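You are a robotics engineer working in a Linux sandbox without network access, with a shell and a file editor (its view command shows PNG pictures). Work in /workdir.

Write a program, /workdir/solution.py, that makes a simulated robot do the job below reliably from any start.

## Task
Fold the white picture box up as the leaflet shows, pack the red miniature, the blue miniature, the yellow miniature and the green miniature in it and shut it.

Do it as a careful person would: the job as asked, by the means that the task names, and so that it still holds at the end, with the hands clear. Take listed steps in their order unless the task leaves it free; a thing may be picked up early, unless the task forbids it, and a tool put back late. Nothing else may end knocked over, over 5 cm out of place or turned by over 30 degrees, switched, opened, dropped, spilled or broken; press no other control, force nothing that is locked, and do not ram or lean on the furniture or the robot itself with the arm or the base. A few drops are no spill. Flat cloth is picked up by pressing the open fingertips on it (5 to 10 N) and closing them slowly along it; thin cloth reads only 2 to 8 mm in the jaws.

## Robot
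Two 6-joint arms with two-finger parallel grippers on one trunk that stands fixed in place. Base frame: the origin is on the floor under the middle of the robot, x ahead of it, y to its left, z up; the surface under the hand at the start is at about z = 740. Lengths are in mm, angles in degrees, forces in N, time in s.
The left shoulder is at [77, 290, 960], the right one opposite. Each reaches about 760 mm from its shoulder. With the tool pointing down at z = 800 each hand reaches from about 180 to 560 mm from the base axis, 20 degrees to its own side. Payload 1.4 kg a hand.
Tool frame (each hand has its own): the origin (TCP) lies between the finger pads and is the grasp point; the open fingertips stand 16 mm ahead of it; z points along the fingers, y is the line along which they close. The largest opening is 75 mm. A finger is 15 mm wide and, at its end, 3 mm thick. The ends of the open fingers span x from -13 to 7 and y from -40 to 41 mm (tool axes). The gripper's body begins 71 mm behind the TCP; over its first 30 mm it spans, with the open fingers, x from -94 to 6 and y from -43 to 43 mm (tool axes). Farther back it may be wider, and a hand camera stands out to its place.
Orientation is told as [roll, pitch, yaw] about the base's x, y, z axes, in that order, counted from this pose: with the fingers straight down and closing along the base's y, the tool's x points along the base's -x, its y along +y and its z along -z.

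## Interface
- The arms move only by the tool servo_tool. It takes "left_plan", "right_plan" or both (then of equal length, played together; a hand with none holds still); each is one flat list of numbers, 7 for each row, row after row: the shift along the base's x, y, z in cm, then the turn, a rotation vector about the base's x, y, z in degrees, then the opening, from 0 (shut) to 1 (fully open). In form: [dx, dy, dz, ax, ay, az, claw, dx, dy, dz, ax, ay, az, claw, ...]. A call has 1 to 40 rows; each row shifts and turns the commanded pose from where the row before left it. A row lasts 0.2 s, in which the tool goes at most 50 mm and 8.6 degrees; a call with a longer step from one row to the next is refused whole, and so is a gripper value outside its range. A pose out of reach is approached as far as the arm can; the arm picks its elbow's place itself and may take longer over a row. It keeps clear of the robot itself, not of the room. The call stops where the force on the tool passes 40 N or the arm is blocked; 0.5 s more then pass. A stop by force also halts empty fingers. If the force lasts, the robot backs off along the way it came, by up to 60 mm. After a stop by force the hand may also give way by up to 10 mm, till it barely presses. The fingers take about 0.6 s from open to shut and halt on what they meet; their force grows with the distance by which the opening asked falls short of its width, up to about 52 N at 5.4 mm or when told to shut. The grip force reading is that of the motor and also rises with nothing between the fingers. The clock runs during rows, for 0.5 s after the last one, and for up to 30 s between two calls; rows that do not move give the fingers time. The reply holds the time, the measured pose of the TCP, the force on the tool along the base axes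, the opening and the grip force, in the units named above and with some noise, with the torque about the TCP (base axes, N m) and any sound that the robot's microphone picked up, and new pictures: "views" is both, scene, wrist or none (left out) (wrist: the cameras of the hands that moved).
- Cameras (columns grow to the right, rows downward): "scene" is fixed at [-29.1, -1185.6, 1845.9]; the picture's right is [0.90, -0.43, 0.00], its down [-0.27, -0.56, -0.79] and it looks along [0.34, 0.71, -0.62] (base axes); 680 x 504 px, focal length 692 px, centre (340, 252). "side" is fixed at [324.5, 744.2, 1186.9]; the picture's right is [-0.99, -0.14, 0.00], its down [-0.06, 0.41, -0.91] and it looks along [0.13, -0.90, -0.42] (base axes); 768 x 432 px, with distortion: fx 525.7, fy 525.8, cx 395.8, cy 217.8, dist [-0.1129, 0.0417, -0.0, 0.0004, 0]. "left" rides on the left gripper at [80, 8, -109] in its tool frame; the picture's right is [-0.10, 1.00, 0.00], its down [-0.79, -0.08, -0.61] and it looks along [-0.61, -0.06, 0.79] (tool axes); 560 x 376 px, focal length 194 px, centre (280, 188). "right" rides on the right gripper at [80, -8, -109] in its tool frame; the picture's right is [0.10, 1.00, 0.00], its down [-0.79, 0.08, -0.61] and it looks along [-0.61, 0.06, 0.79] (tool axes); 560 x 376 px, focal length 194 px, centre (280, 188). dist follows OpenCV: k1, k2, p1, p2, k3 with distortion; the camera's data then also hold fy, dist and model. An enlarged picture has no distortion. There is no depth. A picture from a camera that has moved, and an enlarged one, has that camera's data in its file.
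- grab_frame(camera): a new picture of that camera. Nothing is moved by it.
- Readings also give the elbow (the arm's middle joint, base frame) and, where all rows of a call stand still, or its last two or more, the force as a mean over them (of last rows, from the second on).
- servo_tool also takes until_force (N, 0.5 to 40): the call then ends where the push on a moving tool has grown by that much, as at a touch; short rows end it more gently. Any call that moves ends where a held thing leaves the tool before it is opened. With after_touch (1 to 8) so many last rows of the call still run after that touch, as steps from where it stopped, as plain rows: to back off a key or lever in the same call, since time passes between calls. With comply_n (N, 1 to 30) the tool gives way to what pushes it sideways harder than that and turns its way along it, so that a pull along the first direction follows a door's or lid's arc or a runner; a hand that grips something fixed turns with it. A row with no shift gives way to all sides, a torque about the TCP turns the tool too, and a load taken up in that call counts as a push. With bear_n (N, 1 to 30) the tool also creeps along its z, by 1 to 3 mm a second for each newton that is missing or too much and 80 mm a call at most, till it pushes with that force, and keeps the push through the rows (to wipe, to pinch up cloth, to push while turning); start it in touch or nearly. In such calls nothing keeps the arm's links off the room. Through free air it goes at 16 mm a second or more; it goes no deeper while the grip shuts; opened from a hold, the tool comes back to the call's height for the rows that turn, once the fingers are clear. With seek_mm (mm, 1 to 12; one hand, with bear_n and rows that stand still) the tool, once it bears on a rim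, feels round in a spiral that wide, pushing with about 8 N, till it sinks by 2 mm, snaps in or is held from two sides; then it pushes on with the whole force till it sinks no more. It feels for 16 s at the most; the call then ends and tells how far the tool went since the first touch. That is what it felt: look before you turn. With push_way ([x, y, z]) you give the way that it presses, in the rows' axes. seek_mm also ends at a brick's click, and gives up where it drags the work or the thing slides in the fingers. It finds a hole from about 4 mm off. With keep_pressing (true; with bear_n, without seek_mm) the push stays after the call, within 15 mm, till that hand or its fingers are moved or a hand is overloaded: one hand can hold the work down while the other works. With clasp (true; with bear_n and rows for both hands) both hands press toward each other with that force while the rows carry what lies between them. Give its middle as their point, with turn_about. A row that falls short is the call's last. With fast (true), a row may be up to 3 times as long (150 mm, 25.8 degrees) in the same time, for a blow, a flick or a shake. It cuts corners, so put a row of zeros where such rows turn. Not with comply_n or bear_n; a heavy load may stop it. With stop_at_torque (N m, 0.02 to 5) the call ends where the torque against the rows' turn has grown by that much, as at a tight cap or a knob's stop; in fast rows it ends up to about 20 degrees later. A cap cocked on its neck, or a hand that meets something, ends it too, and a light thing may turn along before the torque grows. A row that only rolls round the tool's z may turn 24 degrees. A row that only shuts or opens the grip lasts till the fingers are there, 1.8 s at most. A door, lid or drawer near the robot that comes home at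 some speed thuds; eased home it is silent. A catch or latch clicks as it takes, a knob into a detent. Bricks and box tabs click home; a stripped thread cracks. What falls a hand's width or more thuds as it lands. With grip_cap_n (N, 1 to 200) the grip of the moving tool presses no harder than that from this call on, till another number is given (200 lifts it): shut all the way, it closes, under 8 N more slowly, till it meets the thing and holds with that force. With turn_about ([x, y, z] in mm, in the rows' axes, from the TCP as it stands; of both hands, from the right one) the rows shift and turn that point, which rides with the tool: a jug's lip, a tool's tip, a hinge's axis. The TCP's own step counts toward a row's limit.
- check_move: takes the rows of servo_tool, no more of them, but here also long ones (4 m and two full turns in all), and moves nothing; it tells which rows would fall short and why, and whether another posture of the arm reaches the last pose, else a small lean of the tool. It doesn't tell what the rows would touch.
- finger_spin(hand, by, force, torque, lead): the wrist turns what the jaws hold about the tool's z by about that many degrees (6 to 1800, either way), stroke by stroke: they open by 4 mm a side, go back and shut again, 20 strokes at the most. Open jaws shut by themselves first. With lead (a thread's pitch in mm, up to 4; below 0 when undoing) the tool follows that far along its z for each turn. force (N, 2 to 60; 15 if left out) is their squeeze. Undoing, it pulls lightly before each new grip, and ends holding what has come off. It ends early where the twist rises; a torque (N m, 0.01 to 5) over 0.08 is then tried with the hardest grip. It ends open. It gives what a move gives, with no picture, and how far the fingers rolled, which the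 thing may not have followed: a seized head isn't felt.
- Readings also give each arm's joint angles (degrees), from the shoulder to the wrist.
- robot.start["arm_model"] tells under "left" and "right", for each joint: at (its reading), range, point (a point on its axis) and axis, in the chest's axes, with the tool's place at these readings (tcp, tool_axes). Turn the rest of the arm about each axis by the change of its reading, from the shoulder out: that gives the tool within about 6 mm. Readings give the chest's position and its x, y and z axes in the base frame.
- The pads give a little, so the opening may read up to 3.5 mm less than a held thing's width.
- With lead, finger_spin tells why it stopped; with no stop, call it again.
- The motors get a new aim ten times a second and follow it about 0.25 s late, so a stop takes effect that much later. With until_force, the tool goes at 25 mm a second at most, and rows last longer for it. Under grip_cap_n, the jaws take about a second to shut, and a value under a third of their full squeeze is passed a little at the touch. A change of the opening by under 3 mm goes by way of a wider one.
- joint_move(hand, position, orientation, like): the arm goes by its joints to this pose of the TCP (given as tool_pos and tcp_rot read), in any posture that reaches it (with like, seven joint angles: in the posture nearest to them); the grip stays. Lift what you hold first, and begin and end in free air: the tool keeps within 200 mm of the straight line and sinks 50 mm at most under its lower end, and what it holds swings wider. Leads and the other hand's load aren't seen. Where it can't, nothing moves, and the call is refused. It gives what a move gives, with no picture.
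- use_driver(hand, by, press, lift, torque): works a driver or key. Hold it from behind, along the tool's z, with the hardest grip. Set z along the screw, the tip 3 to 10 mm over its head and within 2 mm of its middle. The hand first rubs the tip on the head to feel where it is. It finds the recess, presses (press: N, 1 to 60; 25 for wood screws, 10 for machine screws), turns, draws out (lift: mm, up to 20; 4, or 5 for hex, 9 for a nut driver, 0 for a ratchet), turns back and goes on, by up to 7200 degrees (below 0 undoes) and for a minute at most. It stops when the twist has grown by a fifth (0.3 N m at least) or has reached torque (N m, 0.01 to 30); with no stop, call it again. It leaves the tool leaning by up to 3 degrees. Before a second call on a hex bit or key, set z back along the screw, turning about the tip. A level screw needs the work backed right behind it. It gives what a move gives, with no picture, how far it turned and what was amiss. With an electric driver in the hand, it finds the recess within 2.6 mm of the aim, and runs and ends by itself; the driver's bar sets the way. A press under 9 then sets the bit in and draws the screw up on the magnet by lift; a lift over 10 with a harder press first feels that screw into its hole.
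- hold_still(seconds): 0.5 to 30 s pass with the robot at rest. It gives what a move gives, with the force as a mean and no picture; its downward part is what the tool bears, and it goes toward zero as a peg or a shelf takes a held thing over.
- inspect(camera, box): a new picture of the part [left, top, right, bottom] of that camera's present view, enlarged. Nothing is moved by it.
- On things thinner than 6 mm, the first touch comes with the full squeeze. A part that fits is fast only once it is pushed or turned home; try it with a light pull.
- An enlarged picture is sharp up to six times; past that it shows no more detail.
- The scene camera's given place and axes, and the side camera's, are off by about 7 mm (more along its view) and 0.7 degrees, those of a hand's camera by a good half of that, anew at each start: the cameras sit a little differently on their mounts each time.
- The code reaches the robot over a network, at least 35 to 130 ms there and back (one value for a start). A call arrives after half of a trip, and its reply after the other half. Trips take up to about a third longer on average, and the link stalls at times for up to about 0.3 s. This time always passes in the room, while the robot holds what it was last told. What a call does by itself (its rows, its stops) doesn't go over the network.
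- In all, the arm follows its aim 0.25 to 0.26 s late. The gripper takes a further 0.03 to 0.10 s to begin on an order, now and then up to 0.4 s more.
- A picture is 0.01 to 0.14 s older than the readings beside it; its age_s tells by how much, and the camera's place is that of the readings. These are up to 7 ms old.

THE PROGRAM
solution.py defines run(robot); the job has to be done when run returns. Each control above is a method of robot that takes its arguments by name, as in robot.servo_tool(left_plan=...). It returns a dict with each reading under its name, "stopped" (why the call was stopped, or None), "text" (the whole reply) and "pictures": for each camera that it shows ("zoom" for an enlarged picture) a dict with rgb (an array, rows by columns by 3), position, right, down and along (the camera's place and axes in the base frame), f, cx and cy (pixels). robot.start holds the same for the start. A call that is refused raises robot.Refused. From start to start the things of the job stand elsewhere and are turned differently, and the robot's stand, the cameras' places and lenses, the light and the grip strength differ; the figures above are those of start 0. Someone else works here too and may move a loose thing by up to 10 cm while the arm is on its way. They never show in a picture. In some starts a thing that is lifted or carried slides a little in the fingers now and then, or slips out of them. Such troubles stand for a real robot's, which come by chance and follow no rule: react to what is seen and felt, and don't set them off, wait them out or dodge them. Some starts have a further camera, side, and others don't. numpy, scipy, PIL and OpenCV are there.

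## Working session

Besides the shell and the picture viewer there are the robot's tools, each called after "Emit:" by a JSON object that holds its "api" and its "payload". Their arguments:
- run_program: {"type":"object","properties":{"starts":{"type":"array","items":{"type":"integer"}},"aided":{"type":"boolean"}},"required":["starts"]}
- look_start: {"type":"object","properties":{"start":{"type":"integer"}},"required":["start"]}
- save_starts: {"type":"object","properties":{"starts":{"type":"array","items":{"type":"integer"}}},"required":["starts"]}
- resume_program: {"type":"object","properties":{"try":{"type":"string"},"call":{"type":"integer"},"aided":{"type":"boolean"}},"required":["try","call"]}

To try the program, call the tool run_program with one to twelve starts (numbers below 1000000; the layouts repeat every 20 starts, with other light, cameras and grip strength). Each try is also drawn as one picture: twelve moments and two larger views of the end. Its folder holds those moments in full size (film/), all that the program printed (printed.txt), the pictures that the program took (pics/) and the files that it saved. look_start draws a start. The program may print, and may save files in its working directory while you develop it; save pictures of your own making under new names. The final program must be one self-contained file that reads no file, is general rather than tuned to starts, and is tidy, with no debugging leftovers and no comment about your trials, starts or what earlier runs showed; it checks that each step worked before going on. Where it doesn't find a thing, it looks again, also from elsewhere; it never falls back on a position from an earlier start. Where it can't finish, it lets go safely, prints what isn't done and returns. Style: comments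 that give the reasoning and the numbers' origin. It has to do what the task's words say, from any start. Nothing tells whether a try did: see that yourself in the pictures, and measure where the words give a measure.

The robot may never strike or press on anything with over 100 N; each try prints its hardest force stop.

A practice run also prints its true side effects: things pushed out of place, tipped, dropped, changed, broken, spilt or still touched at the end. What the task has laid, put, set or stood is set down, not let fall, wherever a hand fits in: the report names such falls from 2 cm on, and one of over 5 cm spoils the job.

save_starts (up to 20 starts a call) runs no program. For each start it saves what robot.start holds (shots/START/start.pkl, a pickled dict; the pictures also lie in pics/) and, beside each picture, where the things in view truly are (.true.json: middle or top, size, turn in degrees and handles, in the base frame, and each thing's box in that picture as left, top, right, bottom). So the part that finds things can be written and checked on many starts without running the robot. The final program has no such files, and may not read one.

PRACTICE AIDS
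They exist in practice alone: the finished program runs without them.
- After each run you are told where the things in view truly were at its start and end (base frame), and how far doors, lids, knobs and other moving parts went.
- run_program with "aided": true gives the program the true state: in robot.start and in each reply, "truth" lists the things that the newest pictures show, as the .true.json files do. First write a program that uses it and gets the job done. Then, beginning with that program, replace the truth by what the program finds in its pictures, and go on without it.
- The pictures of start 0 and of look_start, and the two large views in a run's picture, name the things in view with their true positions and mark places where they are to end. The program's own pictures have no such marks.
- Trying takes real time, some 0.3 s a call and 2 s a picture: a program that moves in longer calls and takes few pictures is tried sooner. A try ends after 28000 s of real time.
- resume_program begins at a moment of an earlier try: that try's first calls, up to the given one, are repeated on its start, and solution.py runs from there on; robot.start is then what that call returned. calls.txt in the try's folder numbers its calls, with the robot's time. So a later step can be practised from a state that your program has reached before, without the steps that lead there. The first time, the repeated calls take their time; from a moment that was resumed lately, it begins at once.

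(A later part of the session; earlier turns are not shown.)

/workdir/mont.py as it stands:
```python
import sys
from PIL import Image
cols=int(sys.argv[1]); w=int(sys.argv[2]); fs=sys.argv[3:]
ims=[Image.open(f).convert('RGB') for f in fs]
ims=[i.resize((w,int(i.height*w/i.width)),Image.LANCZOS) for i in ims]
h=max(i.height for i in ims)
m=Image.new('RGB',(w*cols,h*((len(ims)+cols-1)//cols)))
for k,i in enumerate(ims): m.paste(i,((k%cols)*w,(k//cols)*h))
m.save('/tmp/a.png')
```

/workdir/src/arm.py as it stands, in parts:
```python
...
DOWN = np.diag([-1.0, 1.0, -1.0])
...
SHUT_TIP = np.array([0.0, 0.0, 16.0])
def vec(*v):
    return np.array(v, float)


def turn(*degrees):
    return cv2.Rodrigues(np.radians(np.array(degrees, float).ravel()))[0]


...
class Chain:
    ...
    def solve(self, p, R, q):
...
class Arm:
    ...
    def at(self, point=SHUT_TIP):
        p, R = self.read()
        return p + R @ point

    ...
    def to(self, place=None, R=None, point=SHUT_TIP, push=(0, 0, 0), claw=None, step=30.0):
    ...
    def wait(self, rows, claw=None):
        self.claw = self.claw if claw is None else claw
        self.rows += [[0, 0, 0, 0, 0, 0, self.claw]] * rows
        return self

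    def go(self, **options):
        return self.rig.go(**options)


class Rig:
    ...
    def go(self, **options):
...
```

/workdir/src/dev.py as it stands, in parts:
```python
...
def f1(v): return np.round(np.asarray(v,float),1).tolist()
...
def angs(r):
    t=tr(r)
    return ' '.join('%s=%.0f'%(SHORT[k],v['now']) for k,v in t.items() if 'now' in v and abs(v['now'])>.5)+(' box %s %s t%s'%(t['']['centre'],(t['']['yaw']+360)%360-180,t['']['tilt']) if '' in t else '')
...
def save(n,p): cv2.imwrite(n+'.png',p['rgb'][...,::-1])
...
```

Emit:
{"api": "run_program", "payload": {"starts": [5], "aided": true}}

```text
start 5: the program crashed; ended at 6 s after 2 calls; force stops 0; side effects: flat box is still touched; picture: runs/013_start5/film.png
truly, at the start (base frame, mm): white picture box middle [312.0, 2.0, 741.0], turned -174.0 degrees; red miniature middle [540.0, 29.0, 754.0], turned -92.0 degrees; white picture box inside top [312.0, 1.0, 743.0], turned -174.0 degrees; blue miniature middle [533.0, -53.0, 754.0], turned -97.0 degrees; yellow miniature middle [526.0, -135.0, 754.0], turned -94.0 degrees; green miniature middle [519.0, -216.0, 754.0], turned -98.0 degrees; white picture box front wall middle [299.0, 118.0, 741.0], turned to -0.0 degrees (shut 90.0, open 0.0); white picture box lid middle [336.0, -224.0, 741.0], turned to 0.0 degrees (shut 90.0, open 0.0); white picture box wall top middle [297.0, 141.0, 741.0], turned to 0.0 degrees (shut 90.0, open 0.0); white picture box inner wall middle [294.0, 163.0, 741.0], turned to 0.0 degrees (shut 90.0, open 0.0); white picture box left lid wing middle [438.0, -215.0, 741.0], turned to 0.0 degrees (shut 90.0, open 0.0); white picture box left front ear middle [409.0, 131.0, 741.0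], turned to 0.0 degrees (shut 90.0, open 0.0); white picture box lid flap middle [348.0, -330.0, 741.0], turned to 0.0 degrees (shut 90.0, open 0.0); white picture box back wall middle [324.0, -113.0, 741.0], turned to -0.0 degrees (shut 90.0, open 0.0); white picture box right lid wing middle [235.0, -237.0, 741.0], turned to 0.0 degrees (shut 90.0, open 0.0); white picture box right front ear middle [189.0, 107.0, 741.0], turned to 0.0 degrees (shut 90.0, open 0.0)
truly, at the end (base frame, mm): white picture box middle [312.0, 2.0, 741.0], turned -174.0 degrees; red miniature middle [540.0, 29.0, 754.0], turned -92.0 degrees; white picture box inside top [312.0, 1.0, 743.0], turned -174.0 degrees; blue miniature middle [533.0, -53.0, 754.0], turned -97.0 degrees; yellow miniature middle [526.0, -135.0, 754.0], turned -94.0 degrees; green miniature middle [519.0, -216.0, 754.0], turned -98.0 degrees; white picture box right side middle [201.0, -10.0, 741.0], turned to 0.1 degrees (shut 90.0, open 0.0); white picture box back wall middle [324.0, -113.0, 741.0], turned to 0.1 degrees (shut 90.0, open 0.0); white picture box front wall middle [299.0, 118.0, 741.0], turned to 0.0 degrees (shut 90.0, open 0.0); white picture box right back ear middle [214.0, -124.0, 741.0], turned to 0.1 degrees (shut 90.0, open 0.0); white picture box right front ear middle [189.0, 107.0, 742.0], turned to 0.0 degrees (shut 90.0, open 0.0); white picture box wall top middle [297.0, 141.0, 742.0], turned to 0.0 degrees (shut 90.0, open 0.0); white picture box left side middle [422.0, 14.0, 741.0], turned to 0.0 degrees (shut 90.0, open 0.0); white picture box inner wall middle [294.0, 163.0, 742.0], turned to -0.0 degrees (shut 90.0, open 0.0); white picture box left back ear middle [434.0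, -100.0, 741.0], turned to 0.0 degrees (shut 90.0, open 0.0); white picture box left front ear middle [409.0, 131.0, 742.0], turned to -0.0 degrees (shut 90.0, open 0.0)
truly, parts that move: white picture box front wall turns from 90 (shut) to 0 (open) degrees: -0 at the start, -0 to -0 on the way, 0 at the end; white picture box lid turns from 90 (shut) to 0 (open) degrees: 0 at the start, 0 to 0 on the way, 0 at the end; white picture box wall top turns from 90 (shut) to 0 (open) degrees: 0 at the start, 0 to 0 on the way, 0 at the end; white picture box inner wall turns from 90 (shut) to 0 (open) degrees: 0 at the start, 0 to 0 on the way, -0 at the end; white picture box left lid wing turns from 90 (shut) to 0 (open) degrees: 0 at the start, 0 to 0 on the way, 0 at the end; white picture box left front ear turns from 90 (shut) to 0 (open) degrees: 0 at the start, 0 to 0 on the way, -0 at the end; white picture box lid flap turns from 90 (shut) to 0 (open) degrees: 0 at the start, 0 to 0 on the way, 0 at the end; white picture box back wall turns from 90 (shut) to 0 (open) degrees: -0 at the start, -0 to 0.1 on the way, 0.1 at the end
r goal [-40.0, 10.0, 12.0] at [-41.9, 10.3, 13.4] F [-0.1, -0.2, 2.5]
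r goal [-40.0, 10.0, 1.0] at [-47.9, 3.7, 2.2] F [-0.6, -0.5, 27.5]
Traceback (most recent call last):
  File "solution.py", line 185, in run
    L.to(W(145,20,80),Rl,pt,claw=0).to(W(145,20,10),point=pt).go(); show(L,pt)
    ~~~~^^^^^^^^^^^^^^^^^^^^^^^^^^^
  File "solution.py", line 120, in to
    self.add(start + (place - start) * s - Rs @ point, Rs, point, push0 + (push - push0) * s,
    ~~~~~~~~^^^^^^^^^^^^^^^^^^^^^^^^^^^^^^^^^^^^^^^^^^^^^^^^^^^^^^^^^^^^^^^^^^^^^^^^^^^^^^^^^
  File "solution.py", line 102, in add
    raise Unreachable('%s joints %s' % (self.name, np.round(aim)))
<run_path>.Unreachable: left joints [ 36.  71.  24.  91.  84. -43.]
```

```bash
cd /workdir; d=$(ls -d runs/* | tail -1); python3 mont.py 4 400 $d/a?.png
```

```text
Traceback (most recent call last):
  File "/workdir/mont.py", line 4, in <module>
    ims=[Image.open(f).convert('RGB') for f in fs]
         ~~~~~~~~~~^^^
    fp = builtins.open(filename, "rb")
FileNotFoundError: [Errno 2] No such file or directory: 'runs/013_start5/a?.png'
```

View /tmp/a.png

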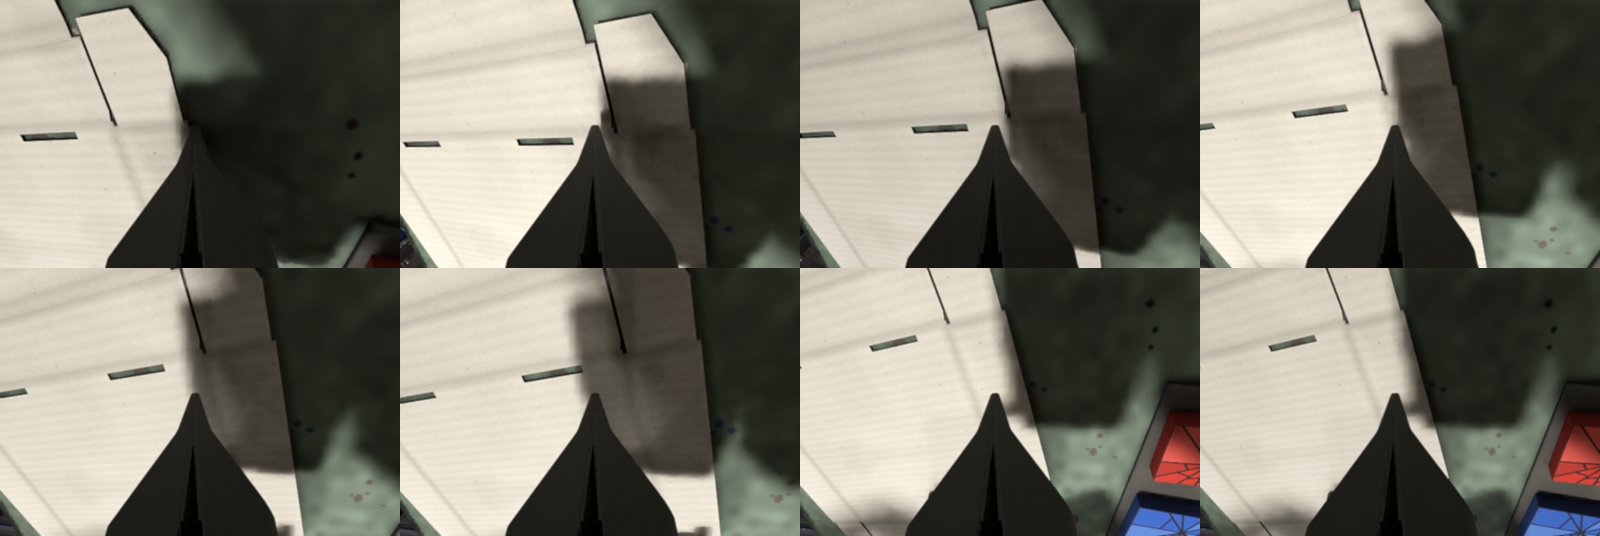

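```bash
cd /workdir; cat > dry.py <<'EOF'
"""offline reach check: python3 dry.py START  (a robot that just follows its rows)"""
import pickle,sys,runpy,os,io,contextlib,numpy as np
from scipy.spatial.transform import Rotation as Rot
st=pickle.load(open(f'/workdir/shots/{sys.argv[1]}/start.pkl','rb'))
os.makedirs('/tmp/dry',exist_ok=True); os.chdir('/tmp/dry')
m=runpy.run_path('/workdir/solution.py')
D=np.diag([-1.,1,-1])
class Fake:
    class Refused(Exception): pass
    def __init__(s):
        s.start=st; s.r=dict(st); s.r['pictures']=dict(st['pictures'],zoom=st['pictures']['scene']); s.r['text']=''
        s.ch={h:m['Chain'](st['arm_model'][h],np.array([0,0,960.])) for h in('left','right')}
    def servo_tool(s,**k):
        r=dict(s.r)
        for h in('left','right'):
            if h+'_plan' not in k: continue
            p=np.array(r[h+'_tool_pos']);R=Rot.from_euler('xyz',r[h+'_tcp_rot'],degrees=True).as_matrix()@D
            q=np.array(r[h+'_joint angles'])[[0,1,3,4,5,6]]
            for row in np.reshape(k[h+'_plan'],(-1,7)):
                p=p+row[:3]*10; R=m['turn'](row[3:6])@R; q=s.ch[h].solve(p,R,q)
            r[h+'_tool_pos']=p.tolist(); r[h+'_tcp_rot']=Rot.from_matrix(R@D).as_euler('xyz',degrees=True).tolist(); r[h+'_joint angles']=np.insert(q,2,0).tolist(); r[h+'_opening']=row[6]*75
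        s.r=r; return r
    def __getattr__(s,n): return lambda **k:s.r
with contextlib.redirect_stdout(io.StringIO()): m['run'](Fake())
print('dry ok')
EOF
cat > mk <<'EOF'
#!/bin/bash
cd /workdir; cat src/arm.py src/dev.py src/e.py > solution.py; [ -n "$1" ] && python3 dry.py $1 2>&1 | tail -${2:-6}
EOF
chmod +x mk
cat > src/e.py <<'EOF'
def run(robot):
    g=Rig(robot); L,Rt=g.left,g.right
    B=turn(0,0,6); o=vec(312,2,740.)
    W=lambda x,y,z:o+B@[x,y,z]
    def show(a,pt=SHUT_TIP):
        op=g.reply[a.name+'_opening']
        print(a.name[0],'A',f1(B.T@(a.at(vec(0,-op/2,16))-o)),'B',f1(B.T@(a.at(vec(0,op/2,16))-o)),'op',op,g.reply[a.name+'_grasp_force'],'F',g.reply[a.name+'_force'])
    Rt.to(W(0,-250,200)).go()
    Rr=lambda r:B@turn(0,-r,0)@turn(0,0,-90)@DOWN
    A=vec(0,-37.5,16)
    k=[0]
    def look():
        show(L); r=robot.inspect(camera='left',box=[160,90,400,250]); save('a%02d'%k[0],r['pictures']['zoom']); print('   ',angs(r)); k[0]+=1
    L.to(W(62,40,80),Rr(-2),A).to(W(62,40,12),point=A).go()
    L.to(W(62,40,2),point=A,step=3).to(point=vec(0,-25,16),push=(0,0,-10)).go(); look()
    L.wait(6,claw=0).go(grip_cap_n=4); look()
    A=vec(0,-35,16)
    for r in (5,12,20):
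        L.to(R=Rr(r),point=A,push=(0,0,-10),step=2).go(); look()
    L.wait(6).go(); look()
    c=L.at()
    L.to(vec(c[0],c[1],742),R=Rr(20),push=(0,0,-4),step=4).go(grip_cap_n=15); look()
    L.to(R=Rr(30),push=(0,0,-4),step=4).go(); look()
    L.wait(3,claw=.6).go(); look()
    L.to(L.at()+[0,0,60],R=Rr(0)).go(); look()
    robot.hold_still(seconds=20); look()
EOF
./mk 5
```

```text
dry ok
```

Emit:
{"api": "run_program", "payload": {"starts": [5], "aided": true}}

```text
start 5: the program ran to its end; ended at 48 s after 24 calls; force stops 0; side effects: none; picture: runs/014_start5/film.png
truly, at the start (base frame, mm): white picture box middle [312.0, 2.0, 741.0], turned -174.0 degrees; red miniature middle [540.0, 29.0, 754.0], turned -92.0 degrees; white picture box inside top [312.0, 1.0, 743.0], turned -174.0 degrees; blue miniature middle [533.0, -53.0, 754.0], turned -97.0 degrees; yellow miniature middle [526.0, -135.0, 754.0], turned -94.0 degrees; green miniature middle [519.0, -216.0, 754.0], turned -98.0 degrees; white picture box front wall middle [299.0, 118.0, 741.0], turned to -0.0 degrees (shut 90.0, open 0.0); white picture box lid middle [336.0, -224.0, 741.0], turned to 0.0 degrees (shut 90.0, open 0.0); white picture box wall top middle [297.0, 141.0, 741.0], turned to 0.0 degrees (shut 90.0, open 0.0); white picture box inner wall middle [294.0, 163.0, 741.0], turned to 0.0 degrees (shut 90.0, open 0.0); white picture box left lid wing middle [438.0, -215.0, 741.0], turned to 0.0 degrees (shut 90.0, open 0.0); white picture box left front ear middle [409.0, 131.0, 741.0], turned to 0.0 degrees (shut 90.0, open 0.0); white picture box lid flap middle [348.0, -330.0, 741.0], turned to 0.0 degrees (shut 90.0, open 0.0); white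 picture box back wall middle [324.0, -113.0, 741.0], turned to -0.0 degrees (shut 90.0, open 0.0); white picture box right lid wing middle [235.0, -237.0, 741.0], turned to 0.0 degrees (shut 90.0, open 0.0); white picture box right front ear middle [189.0, 107.0, 741.0], turned to 0.0 degrees (shut 90.0, open 0.0)
truly, at the end (base frame, mm): white picture box middle [321.0, 4.0, 742.0], turned -175.0 degrees; red miniature middle [540.0, 29.0, 754.0], turned -92.0 degrees; white picture box inside top [321.0, 3.0, 743.0], turned -175.0 degrees; blue miniature middle [533.0, -53.0, 754.0], turned -97.0 degrees; yellow miniature middle [526.0, -135.0, 754.0], turned -94.0 degrees; green miniature middle [519.0, -216.0, 754.0], turned -98.0 degrees; white picture box left side middle [432.0, 14.0, 742.0], turned to 1.3 degrees (shut 90.0, open 0.0); white picture box left front ear middle [421.0, 131.0, 742.0], turned to 0.0 degrees (shut 90.0, open 0.0); white picture box front wall middle [311.0, 120.0, 742.0], turned to 0.1 degrees (shut 90.0, open 0.0); white picture box wall top middle [309.0, 143.0, 742.0], turned to -0.0 degrees (shut 90.0, open 0.0); white picture box inner wall middle [307.0, 165.0, 742.0], turned to -0.0 degrees (shut 90.0, open 0.0); white picture box left back ear middle [441.0, -101.0, 742.0], turned to 0.0 degrees (shut 90.0, open 0.0); white picture box back wall middle [331.0, -112.0, 742.0], turned to -0.0 degrees (shut 90.0, open 0.0); drying board middle [529.0, -94.0, 743.0], turned -95.0 degrees; white picture box lid middle [341.0, -222.0, 741.0], turned to 0.0 degrees (shut 90.0, open 0.0); white picture box right side middle [210.0, -5.0, 742.0], turned to -0.0 degrees (shut 90.0, open 0.0)
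truly, parts that move: white picture box front wall turns from 90 (shut) to 0 (open) degrees: -0 at the start, -0 to 0.1 on the way, 0.1 at the end; white picture box lid turns from 90 (shut) to 0 (open) degrees: 0 at the start, 0 to 0 on the way, 0 at the end; white picture box wall top turns from 90 (shut) to 0 (open) degrees: 0 at the start, 0 to 0 on the way, -0 at the end; white picture box inner wall turns from 90 (shut) to 0 (open) degrees: 0 at the start, 0 to 0 on the way, -0 at the end; white picture box left lid wing turns from 90 (shut) to 0 (open) degrees: 0 at the start, 0 to 0 on the way, 0 at the end; white picture box left front ear turns from 90 (shut) to 0 (open) degrees: 0 at the start, 0 to 0 on the way, 0 at the end; white picture box lid flap turns from 90 (shut) to 0 (open) degrees: 0 at the start, 0 to 0 on the way, 0 at the end; white picture box back wall turns from 90 (shut) to 0 (open) degrees: -0 at the start, -0 to -0 on the way, -0 at the end
l A [61.4, 38.5, 2.6] B [136.1, 37.9, 0.8] op 74.8 0.0 F [-4.6, 3.4, 11.4]
     box [312.0, 2.0, 741.0] 6.0 t0
l A [73.5, 36.7, 1.4] B [128.7, 36.3, 0.6] op 55.2 3.4 F [1.2, 0.4, 11.1]
     box [315.0, 3.0, 741.0] 6.0 t0
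l A [77.0, 37.0, 3.9] B [116.5, 37.2, 7.4] op 39.6 0.1 F [2.2, -3.5, 7.8]
    sF=1 box [317.0, 3.0, 741.0] 6.0 t0
l A [84.7, 38.9, 4.7] B [96.1, 38.9, 6.9] op 11.6 0.0 F [-2.1, 0.6, 4.6]
    sF=1 box [323.0, 5.0, 741.0] 5.0 t0
l A [88.2, 38.4, 5.9] B [88.2, 38.4, 5.9] op 0.0 38.6 F [0.9, -1.9, 6.4]
    sF=1 box [326.0, 6.0, 741.0] 4.0 t0
l A [88.3, 38.5, 5.9] B [88.3, 38.5, 5.9] op 0.0 38.4 F [2.4, -1.9, 5.4]
    sF=1 box [326.0, 6.0, 741.0] 4.0 t0
l A [87.1, 37.3, 5.6] B [87.1, 37.3, 5.6] op 0.0 38.5 F [0.1, -1.6, 5.8]
    sF=1 box [326.0, 6.0, 741.0] 4.0 t0
l A [86.4, 37.5, 7.1] B [86.4, 37.5, 7.1] op 0.0 38.1 F [0.7, -1.6, 4.2]
    sF=1 box [326.0, 6.0, 741.0] 4.0 t0
l A [82.8, 33.6, 6.4] B [119.6, 34.9, 31.5] op 44.6 0.0 F [3.5, -0.4, 5.4]
    sF=1 box [324.0, 5.0, 741.0] 5.0 t0
l A [78.4, 34.0, 80.1] B [123.6, 34.0, 80.3] op 45.2 0.0 F [-0.8, -0.3, -0.4]
    sF=1 box [321.0, 4.0, 742.0] 5.0 t0
l A [78.4, 34.0, 80.1] B [123.6, 34.0, 80.3] op 45.2 0.0 F [-0.8, -0.3, -0.4]
    sF=1 box [321.0, 4.0, 742.0] 5.0 t0
```

```bash
cd /workdir; d=$(ls -d runs/* | tail -1); rm -f /tmp/a.png; python3 mont.py 4 360 $d/a??.png
```

```text
(no output)
```

View /tmp/a.png

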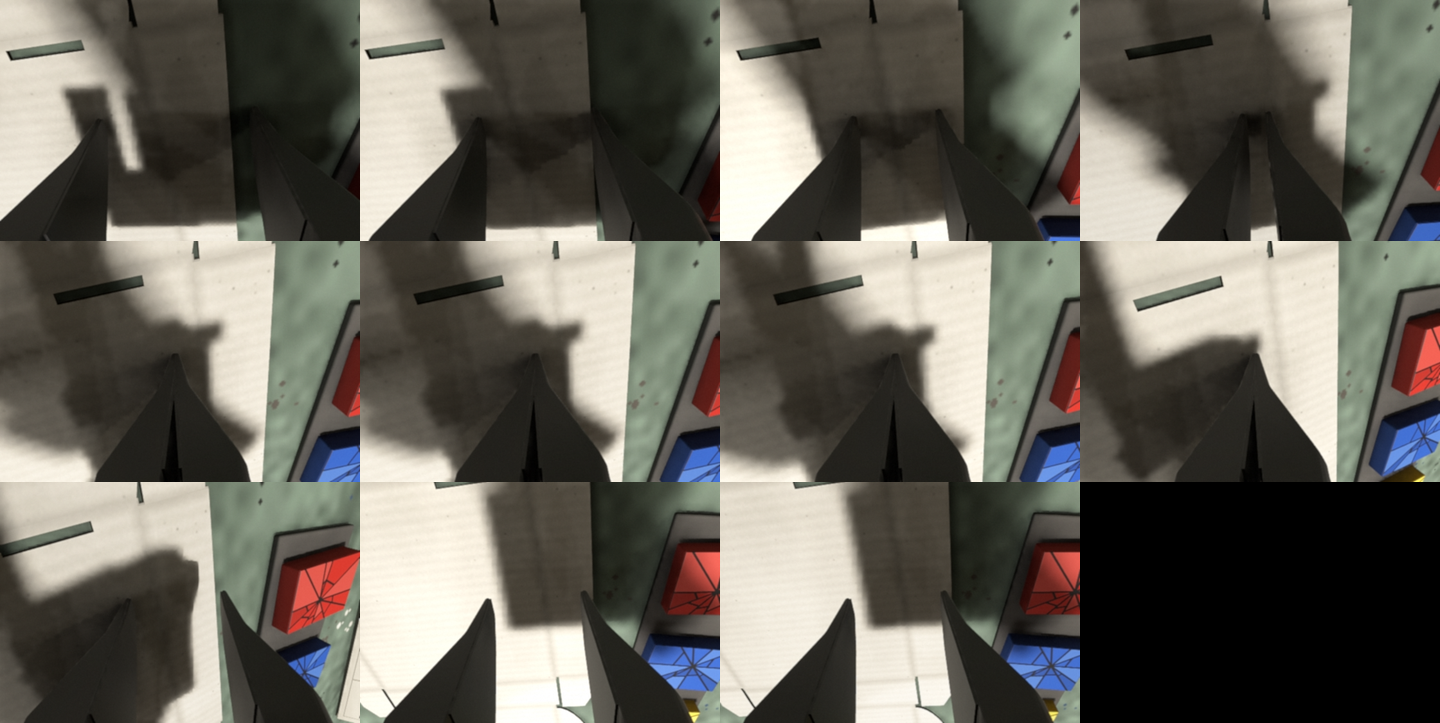

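```bash
cd /workdir
cat > src/e.py <<'EOF'
def run(robot):
    g=Rig(robot); L,Rt=g.left,g.right
    B=turn(0,0,6); o=vec(312,2,740.)
    W=lambda x,y,z:o+B@[x,y,z]
    def show(a,pt=SHUT_TIP):
        op=g.reply[a.name+'_opening']
        print(a.name[0],'A',f1(B.T@(a.at(vec(0,-op/2,16))-o)),'B',f1(B.T@(a.at(vec(0,op/2,16))-o)),'op',op,g.reply[a.name+'_grasp_force'],'F',g.reply[a.name+'_force'])
    k=[0]
    def look():
        show(L); r=robot.inspect(camera='left',box=[190,90,430,250]); save('a%02d'%k[0],r['pictures']['zoom']); print('   ',angs(r)); k[0]+=1
    # front chain
    Rt.to(W(0,10,60),B@turn(25,0,0)@DOWN,claw=0).to(W(0,10,12)).to(W(0,10,1),step=4).to(push=(0,0,-20)).go()
    Rl=B@turn(-45,0,0)@DOWN; P=vec(0,38.5,16)
    L.to(W(0,190,60),Rl,P).to(W(0,190,12),point=P).to(W(0,190,-1),point=P,step=3,push=(0,0,-1.5)).go(); show(L)
    L.to(W(0,179,-1),point=P,step=3,push=B@(0,-5,-1)).go(); look()
    for y,z in((176,15),(165,35),(150,50)):
        L.to(W(0,y,z),point=P,step=4,push=B@(0,-4,0)).go(); look()
    L.to(W(0,200,50),point=P).go(); look()
    Rt.to(step=4).to(W(0,-250,200)).go()
    Rr=lambda r:B@turn(0,-r,0)@turn(0,0,-90)@DOWN
    A=vec(0,-37.5,16)
    L.to(W(0,200,120)).to(W(60,0,120),Rr(-2),A).to(W(60,0,12),point=A).go()
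    L.to(W(60,0,2),point=A,step=3).to(point=vec(0,-28,16),push=(0,0,-25)).go(); look()
    L.wait(1,claw=.8).go(grip_cap_n=12); show(L)
    A=vec(0,-34,16)
    L.to(R=Rr(12),point=A,push=(0,0,-25),step=5).go(); look()
    L.to(R=Rr(20),point=A,push=(0,0,-15),step=5).go(); look()
EOF
./mk 5
```

```text
dry ok
```

Emit:
{"api": "run_program", "payload": {"starts": [5], "aided": true}}

```text
start 5: the program ran to its end; ended at 37 s after 21 calls; force stops 0; side effects: flat box is still touched; picture: runs/015_start5/film.png
truly, at the start (base frame, mm): white picture box middle [312.0, 2.0, 741.0], turned -174.0 degrees; red miniature middle [540.0, 29.0, 754.0], turned -92.0 degrees; white picture box inside top [312.0, 1.0, 743.0], turned -174.0 degrees; blue miniature middle [533.0, -53.0, 754.0], turned -97.0 degrees; yellow miniature middle [526.0, -135.0, 754.0], turned -94.0 degrees; green miniature middle [519.0, -216.0, 754.0], turned -98.0 degrees; white picture box front wall middle [299.0, 118.0, 741.0], turned to -0.0 degrees (shut 90.0, open 0.0); white picture box lid middle [336.0, -224.0, 741.0], turned to 0.0 degrees (shut 90.0, open 0.0); white picture box wall top middle [297.0, 141.0, 741.0], turned to 0.0 degrees (shut 90.0, open 0.0); white picture box inner wall middle [294.0, 163.0, 741.0], turned to 0.0 degrees (shut 90.0, open 0.0); white picture box left lid wing middle [438.0, -215.0, 741.0], turned to 0.0 degrees (shut 90.0, open 0.0); white picture box left front ear middle [409.0, 131.0, 741.0], turned to 0.0 degrees (shut 90.0, open 0.0); white picture box lid flap middle [348.0, -330.0, 741.0], turned to 0.0 degrees (shut 90.0, open 0.0); white picture box back wall middle [324.0, -113.0, 741.0], turned to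 -0.0 degrees (shut 90.0, open 0.0); white picture box right lid wing middle [235.0, -237.0, 741.0], turned to 0.0 degrees (shut 90.0, open 0.0); white picture box right front ear middle [189.0, 107.0, 741.0], turned to 0.0 degrees (shut 90.0, open 0.0)
truly, at the end (base frame, mm): white picture box middle [316.0, 2.0, 741.0], turned -174.0 degrees; red miniature middle [540.0, 29.0, 754.0], turned -92.0 degrees; white picture box inside top [316.0, 1.0, 743.0], turned -174.0 degrees; blue miniature middle [533.0, -53.0, 754.0], turned -97.0 degrees; yellow miniature middle [526.0, -135.0, 754.0], turned -94.0 degrees; green miniature middle [519.0, -216.0, 754.0], turned -98.0 degrees; white picture box left side middle [426.0, 14.0, 742.0], turned to 0.4 degrees (shut 90.0, open 0.0); white picture box left front ear middle [414.0, 131.0, 742.0], turned to 0.0 degrees (shut 90.0, open 0.0); white picture box left back ear middle [438.0, -101.0, 742.0], turned to 0.1 degrees (shut 90.0, open 0.0); white picture box front wall middle [304.0, 118.0, 743.0], turned to 3.3 degrees (shut 90.0, open 0.0); white picture box back wall middle [328.0, -113.0, 742.0], turned to 0.1 degrees (shut 90.0, open 0.0); white picture box wall top middle [301.0, 141.0, 744.0], turned to -1.4 degrees (shut 90.0, open 0.0); drying board middle [529.0, -94.0, 743.0], turned -95.0 degrees; white picture box inner wall middle [299.0, 163.0, 744.0], turned to -1.2 degrees (shut 90.0, open 0.0); white picture box right side middle [205.0, -9.0, 742.0], turned to 0.0 degrees (shut 90.0, open 0.0); white picture box lid middle [340.0, -224.0, 742.0], turned to -0.1 degrees (shut 90.0, open 0.0)
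truly, parts that move: white picture box front wall turns from 90 (shut) to 0 (open) degrees: -0 at the start, -0 to 19.8 on the way, 3.3 at the end; white picture box lid turns from 90 (shut) to 0 (open) degrees: 0 at the start, -0.1 to 0 on the way, -0.1 at the end; white picture box wall top turns from 90 (shut) to 0 (open) degrees: 0 at the start, -1.6 to 14.9 on the way, -1.4 at the end; white picture box inner wall turns from 90 (shut) to 0 (open) degrees: 0 at the start, -1.2 to 13.4 on the way, -1.2 at the end; white picture box left lid wing turns from 90 (shut) to 0 (open) degrees: 0 at the start, 0 to 0 on the way, 0 at the end; white picture box left front ear turns from 90 (shut) to 0 (open) degrees: 0 at the start, 0 to 0 on the way, 0 at the end; white picture box lid flap turns from 90 (shut) to 0 (open) degrees: 0 at the start, 0 to 0 on the way, 0 at the end; white picture box back wall turns from 90 (shut) to 0 (open) degrees: -0 at the start, -0 to 0.1 on the way, 0.1 at the end
l A [-2.2, 137.4, 54.9] B [-2.4, 190.3, 2.0] op 74.8 0.0 F [-0.5, 1.1, 6.9]
l A [-2.2, 124.1, 57.5] B [-2.7, 176.2, 3.6] op 75.0 0.0 F [0.0, 5.9, 2.2]
     box [312.0, 2.0, 741.0] 6.0 t0
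l A [-1.4, 122.2, 70.4] B [-1.9, 175.2, 17.4] op 75.0 0.6 F [1.1, 5.1, -4.6]
    iw=3 wt=4 fw=6 box [312.0, 2.0, 741.0] 6.0 t0
l A [-0.9, 113.8, 88.1] B [-2.0, 167.7, 36.0] op 75.0 0.1 F [-1.3, 5.6, -2.8]
    iw=9 wt=10 fw=13 box [312.0, 2.0, 741.0] 6.0 t0
l A [-0.5, 103.3, 100.7] B [-1.8, 158.0, 49.5] op 75.0 0.2 F [0.5, 6.5, -1.5]
    iw=13 wt=15 fw=20 box [312.0, 2.0, 741.0] 6.0 t0
l A [0.1, 147.1, 102.7] B [0.1, 200.7, 50.2] op 75.0 0.1 F [-3.2, -2.4, 2.0]
    iw=-1 wt=-2 fw=3 box [312.0, 2.0, 741.0] 6.0 t0
l A [59.5, -1.2, -1.2] B [134.0, -1.7, -1.8] op 74.6 0.0 F [-2.0, -0.4, 25.2]
    fw=3 wt=-2 iw=-1 box [312.0, 2.0, 741.0] 6.0 t0
l A [64.0, -1.1, -1.2] B [129.2, -1.8, -1.8] op 65.2 10.7 F [-1.9, -0.1, 24.1]
l A [61.8, -3.0, 1.3] B [120.5, -2.8, 12.7] op 59.8 0.0 F [1.3, -1.7, 22.2]
    fw=3 wt=-1 iw=-1 box [316.0, 2.0, 741.0] 6.0 t0
l A [62.6, -2.8, 3.8] B [118.9, -2.5, 23.3] op 59.6 0.0 F [1.9, -4.3, 14.1]
    fw=3 wt=-1 iw=-1 box [316.0, 2.0, 741.0] 6.0 t0
```

```bash
cd /workdir; d=$(ls -d runs/* | tail -1); rm -f /tmp/a.png; python3 mont.py 4 360 $d/a??.png
```

```text
(no output)
```

View /tmp/a.png

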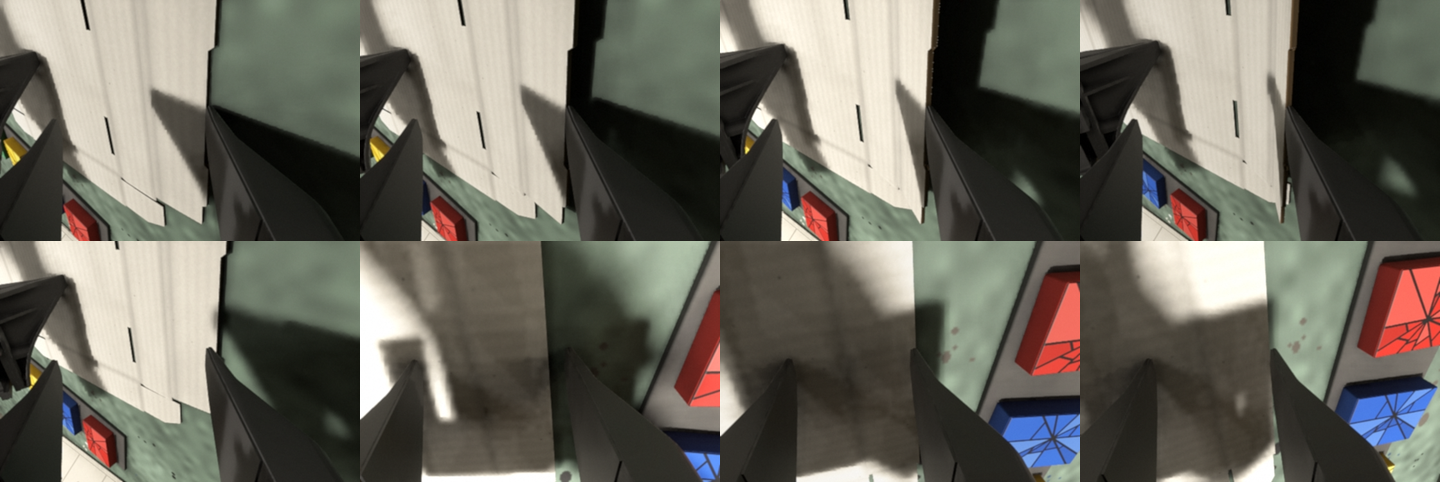

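```bash
cd /workdir; ls; ls src runs
```

```text
dry.py
geo.py
mk
mont.py
pics
runs
shots
solution.py
src
start0
runs:
002_start1
003_start6
004_start0
005_start0
006_start0
007_start0
008_start0
009_start5
010_start5
011_start5
011_start8
012_start5
013_start5
014_start5
015_start5

src:
arm.py
dev.py
e.py
lib0.py
```

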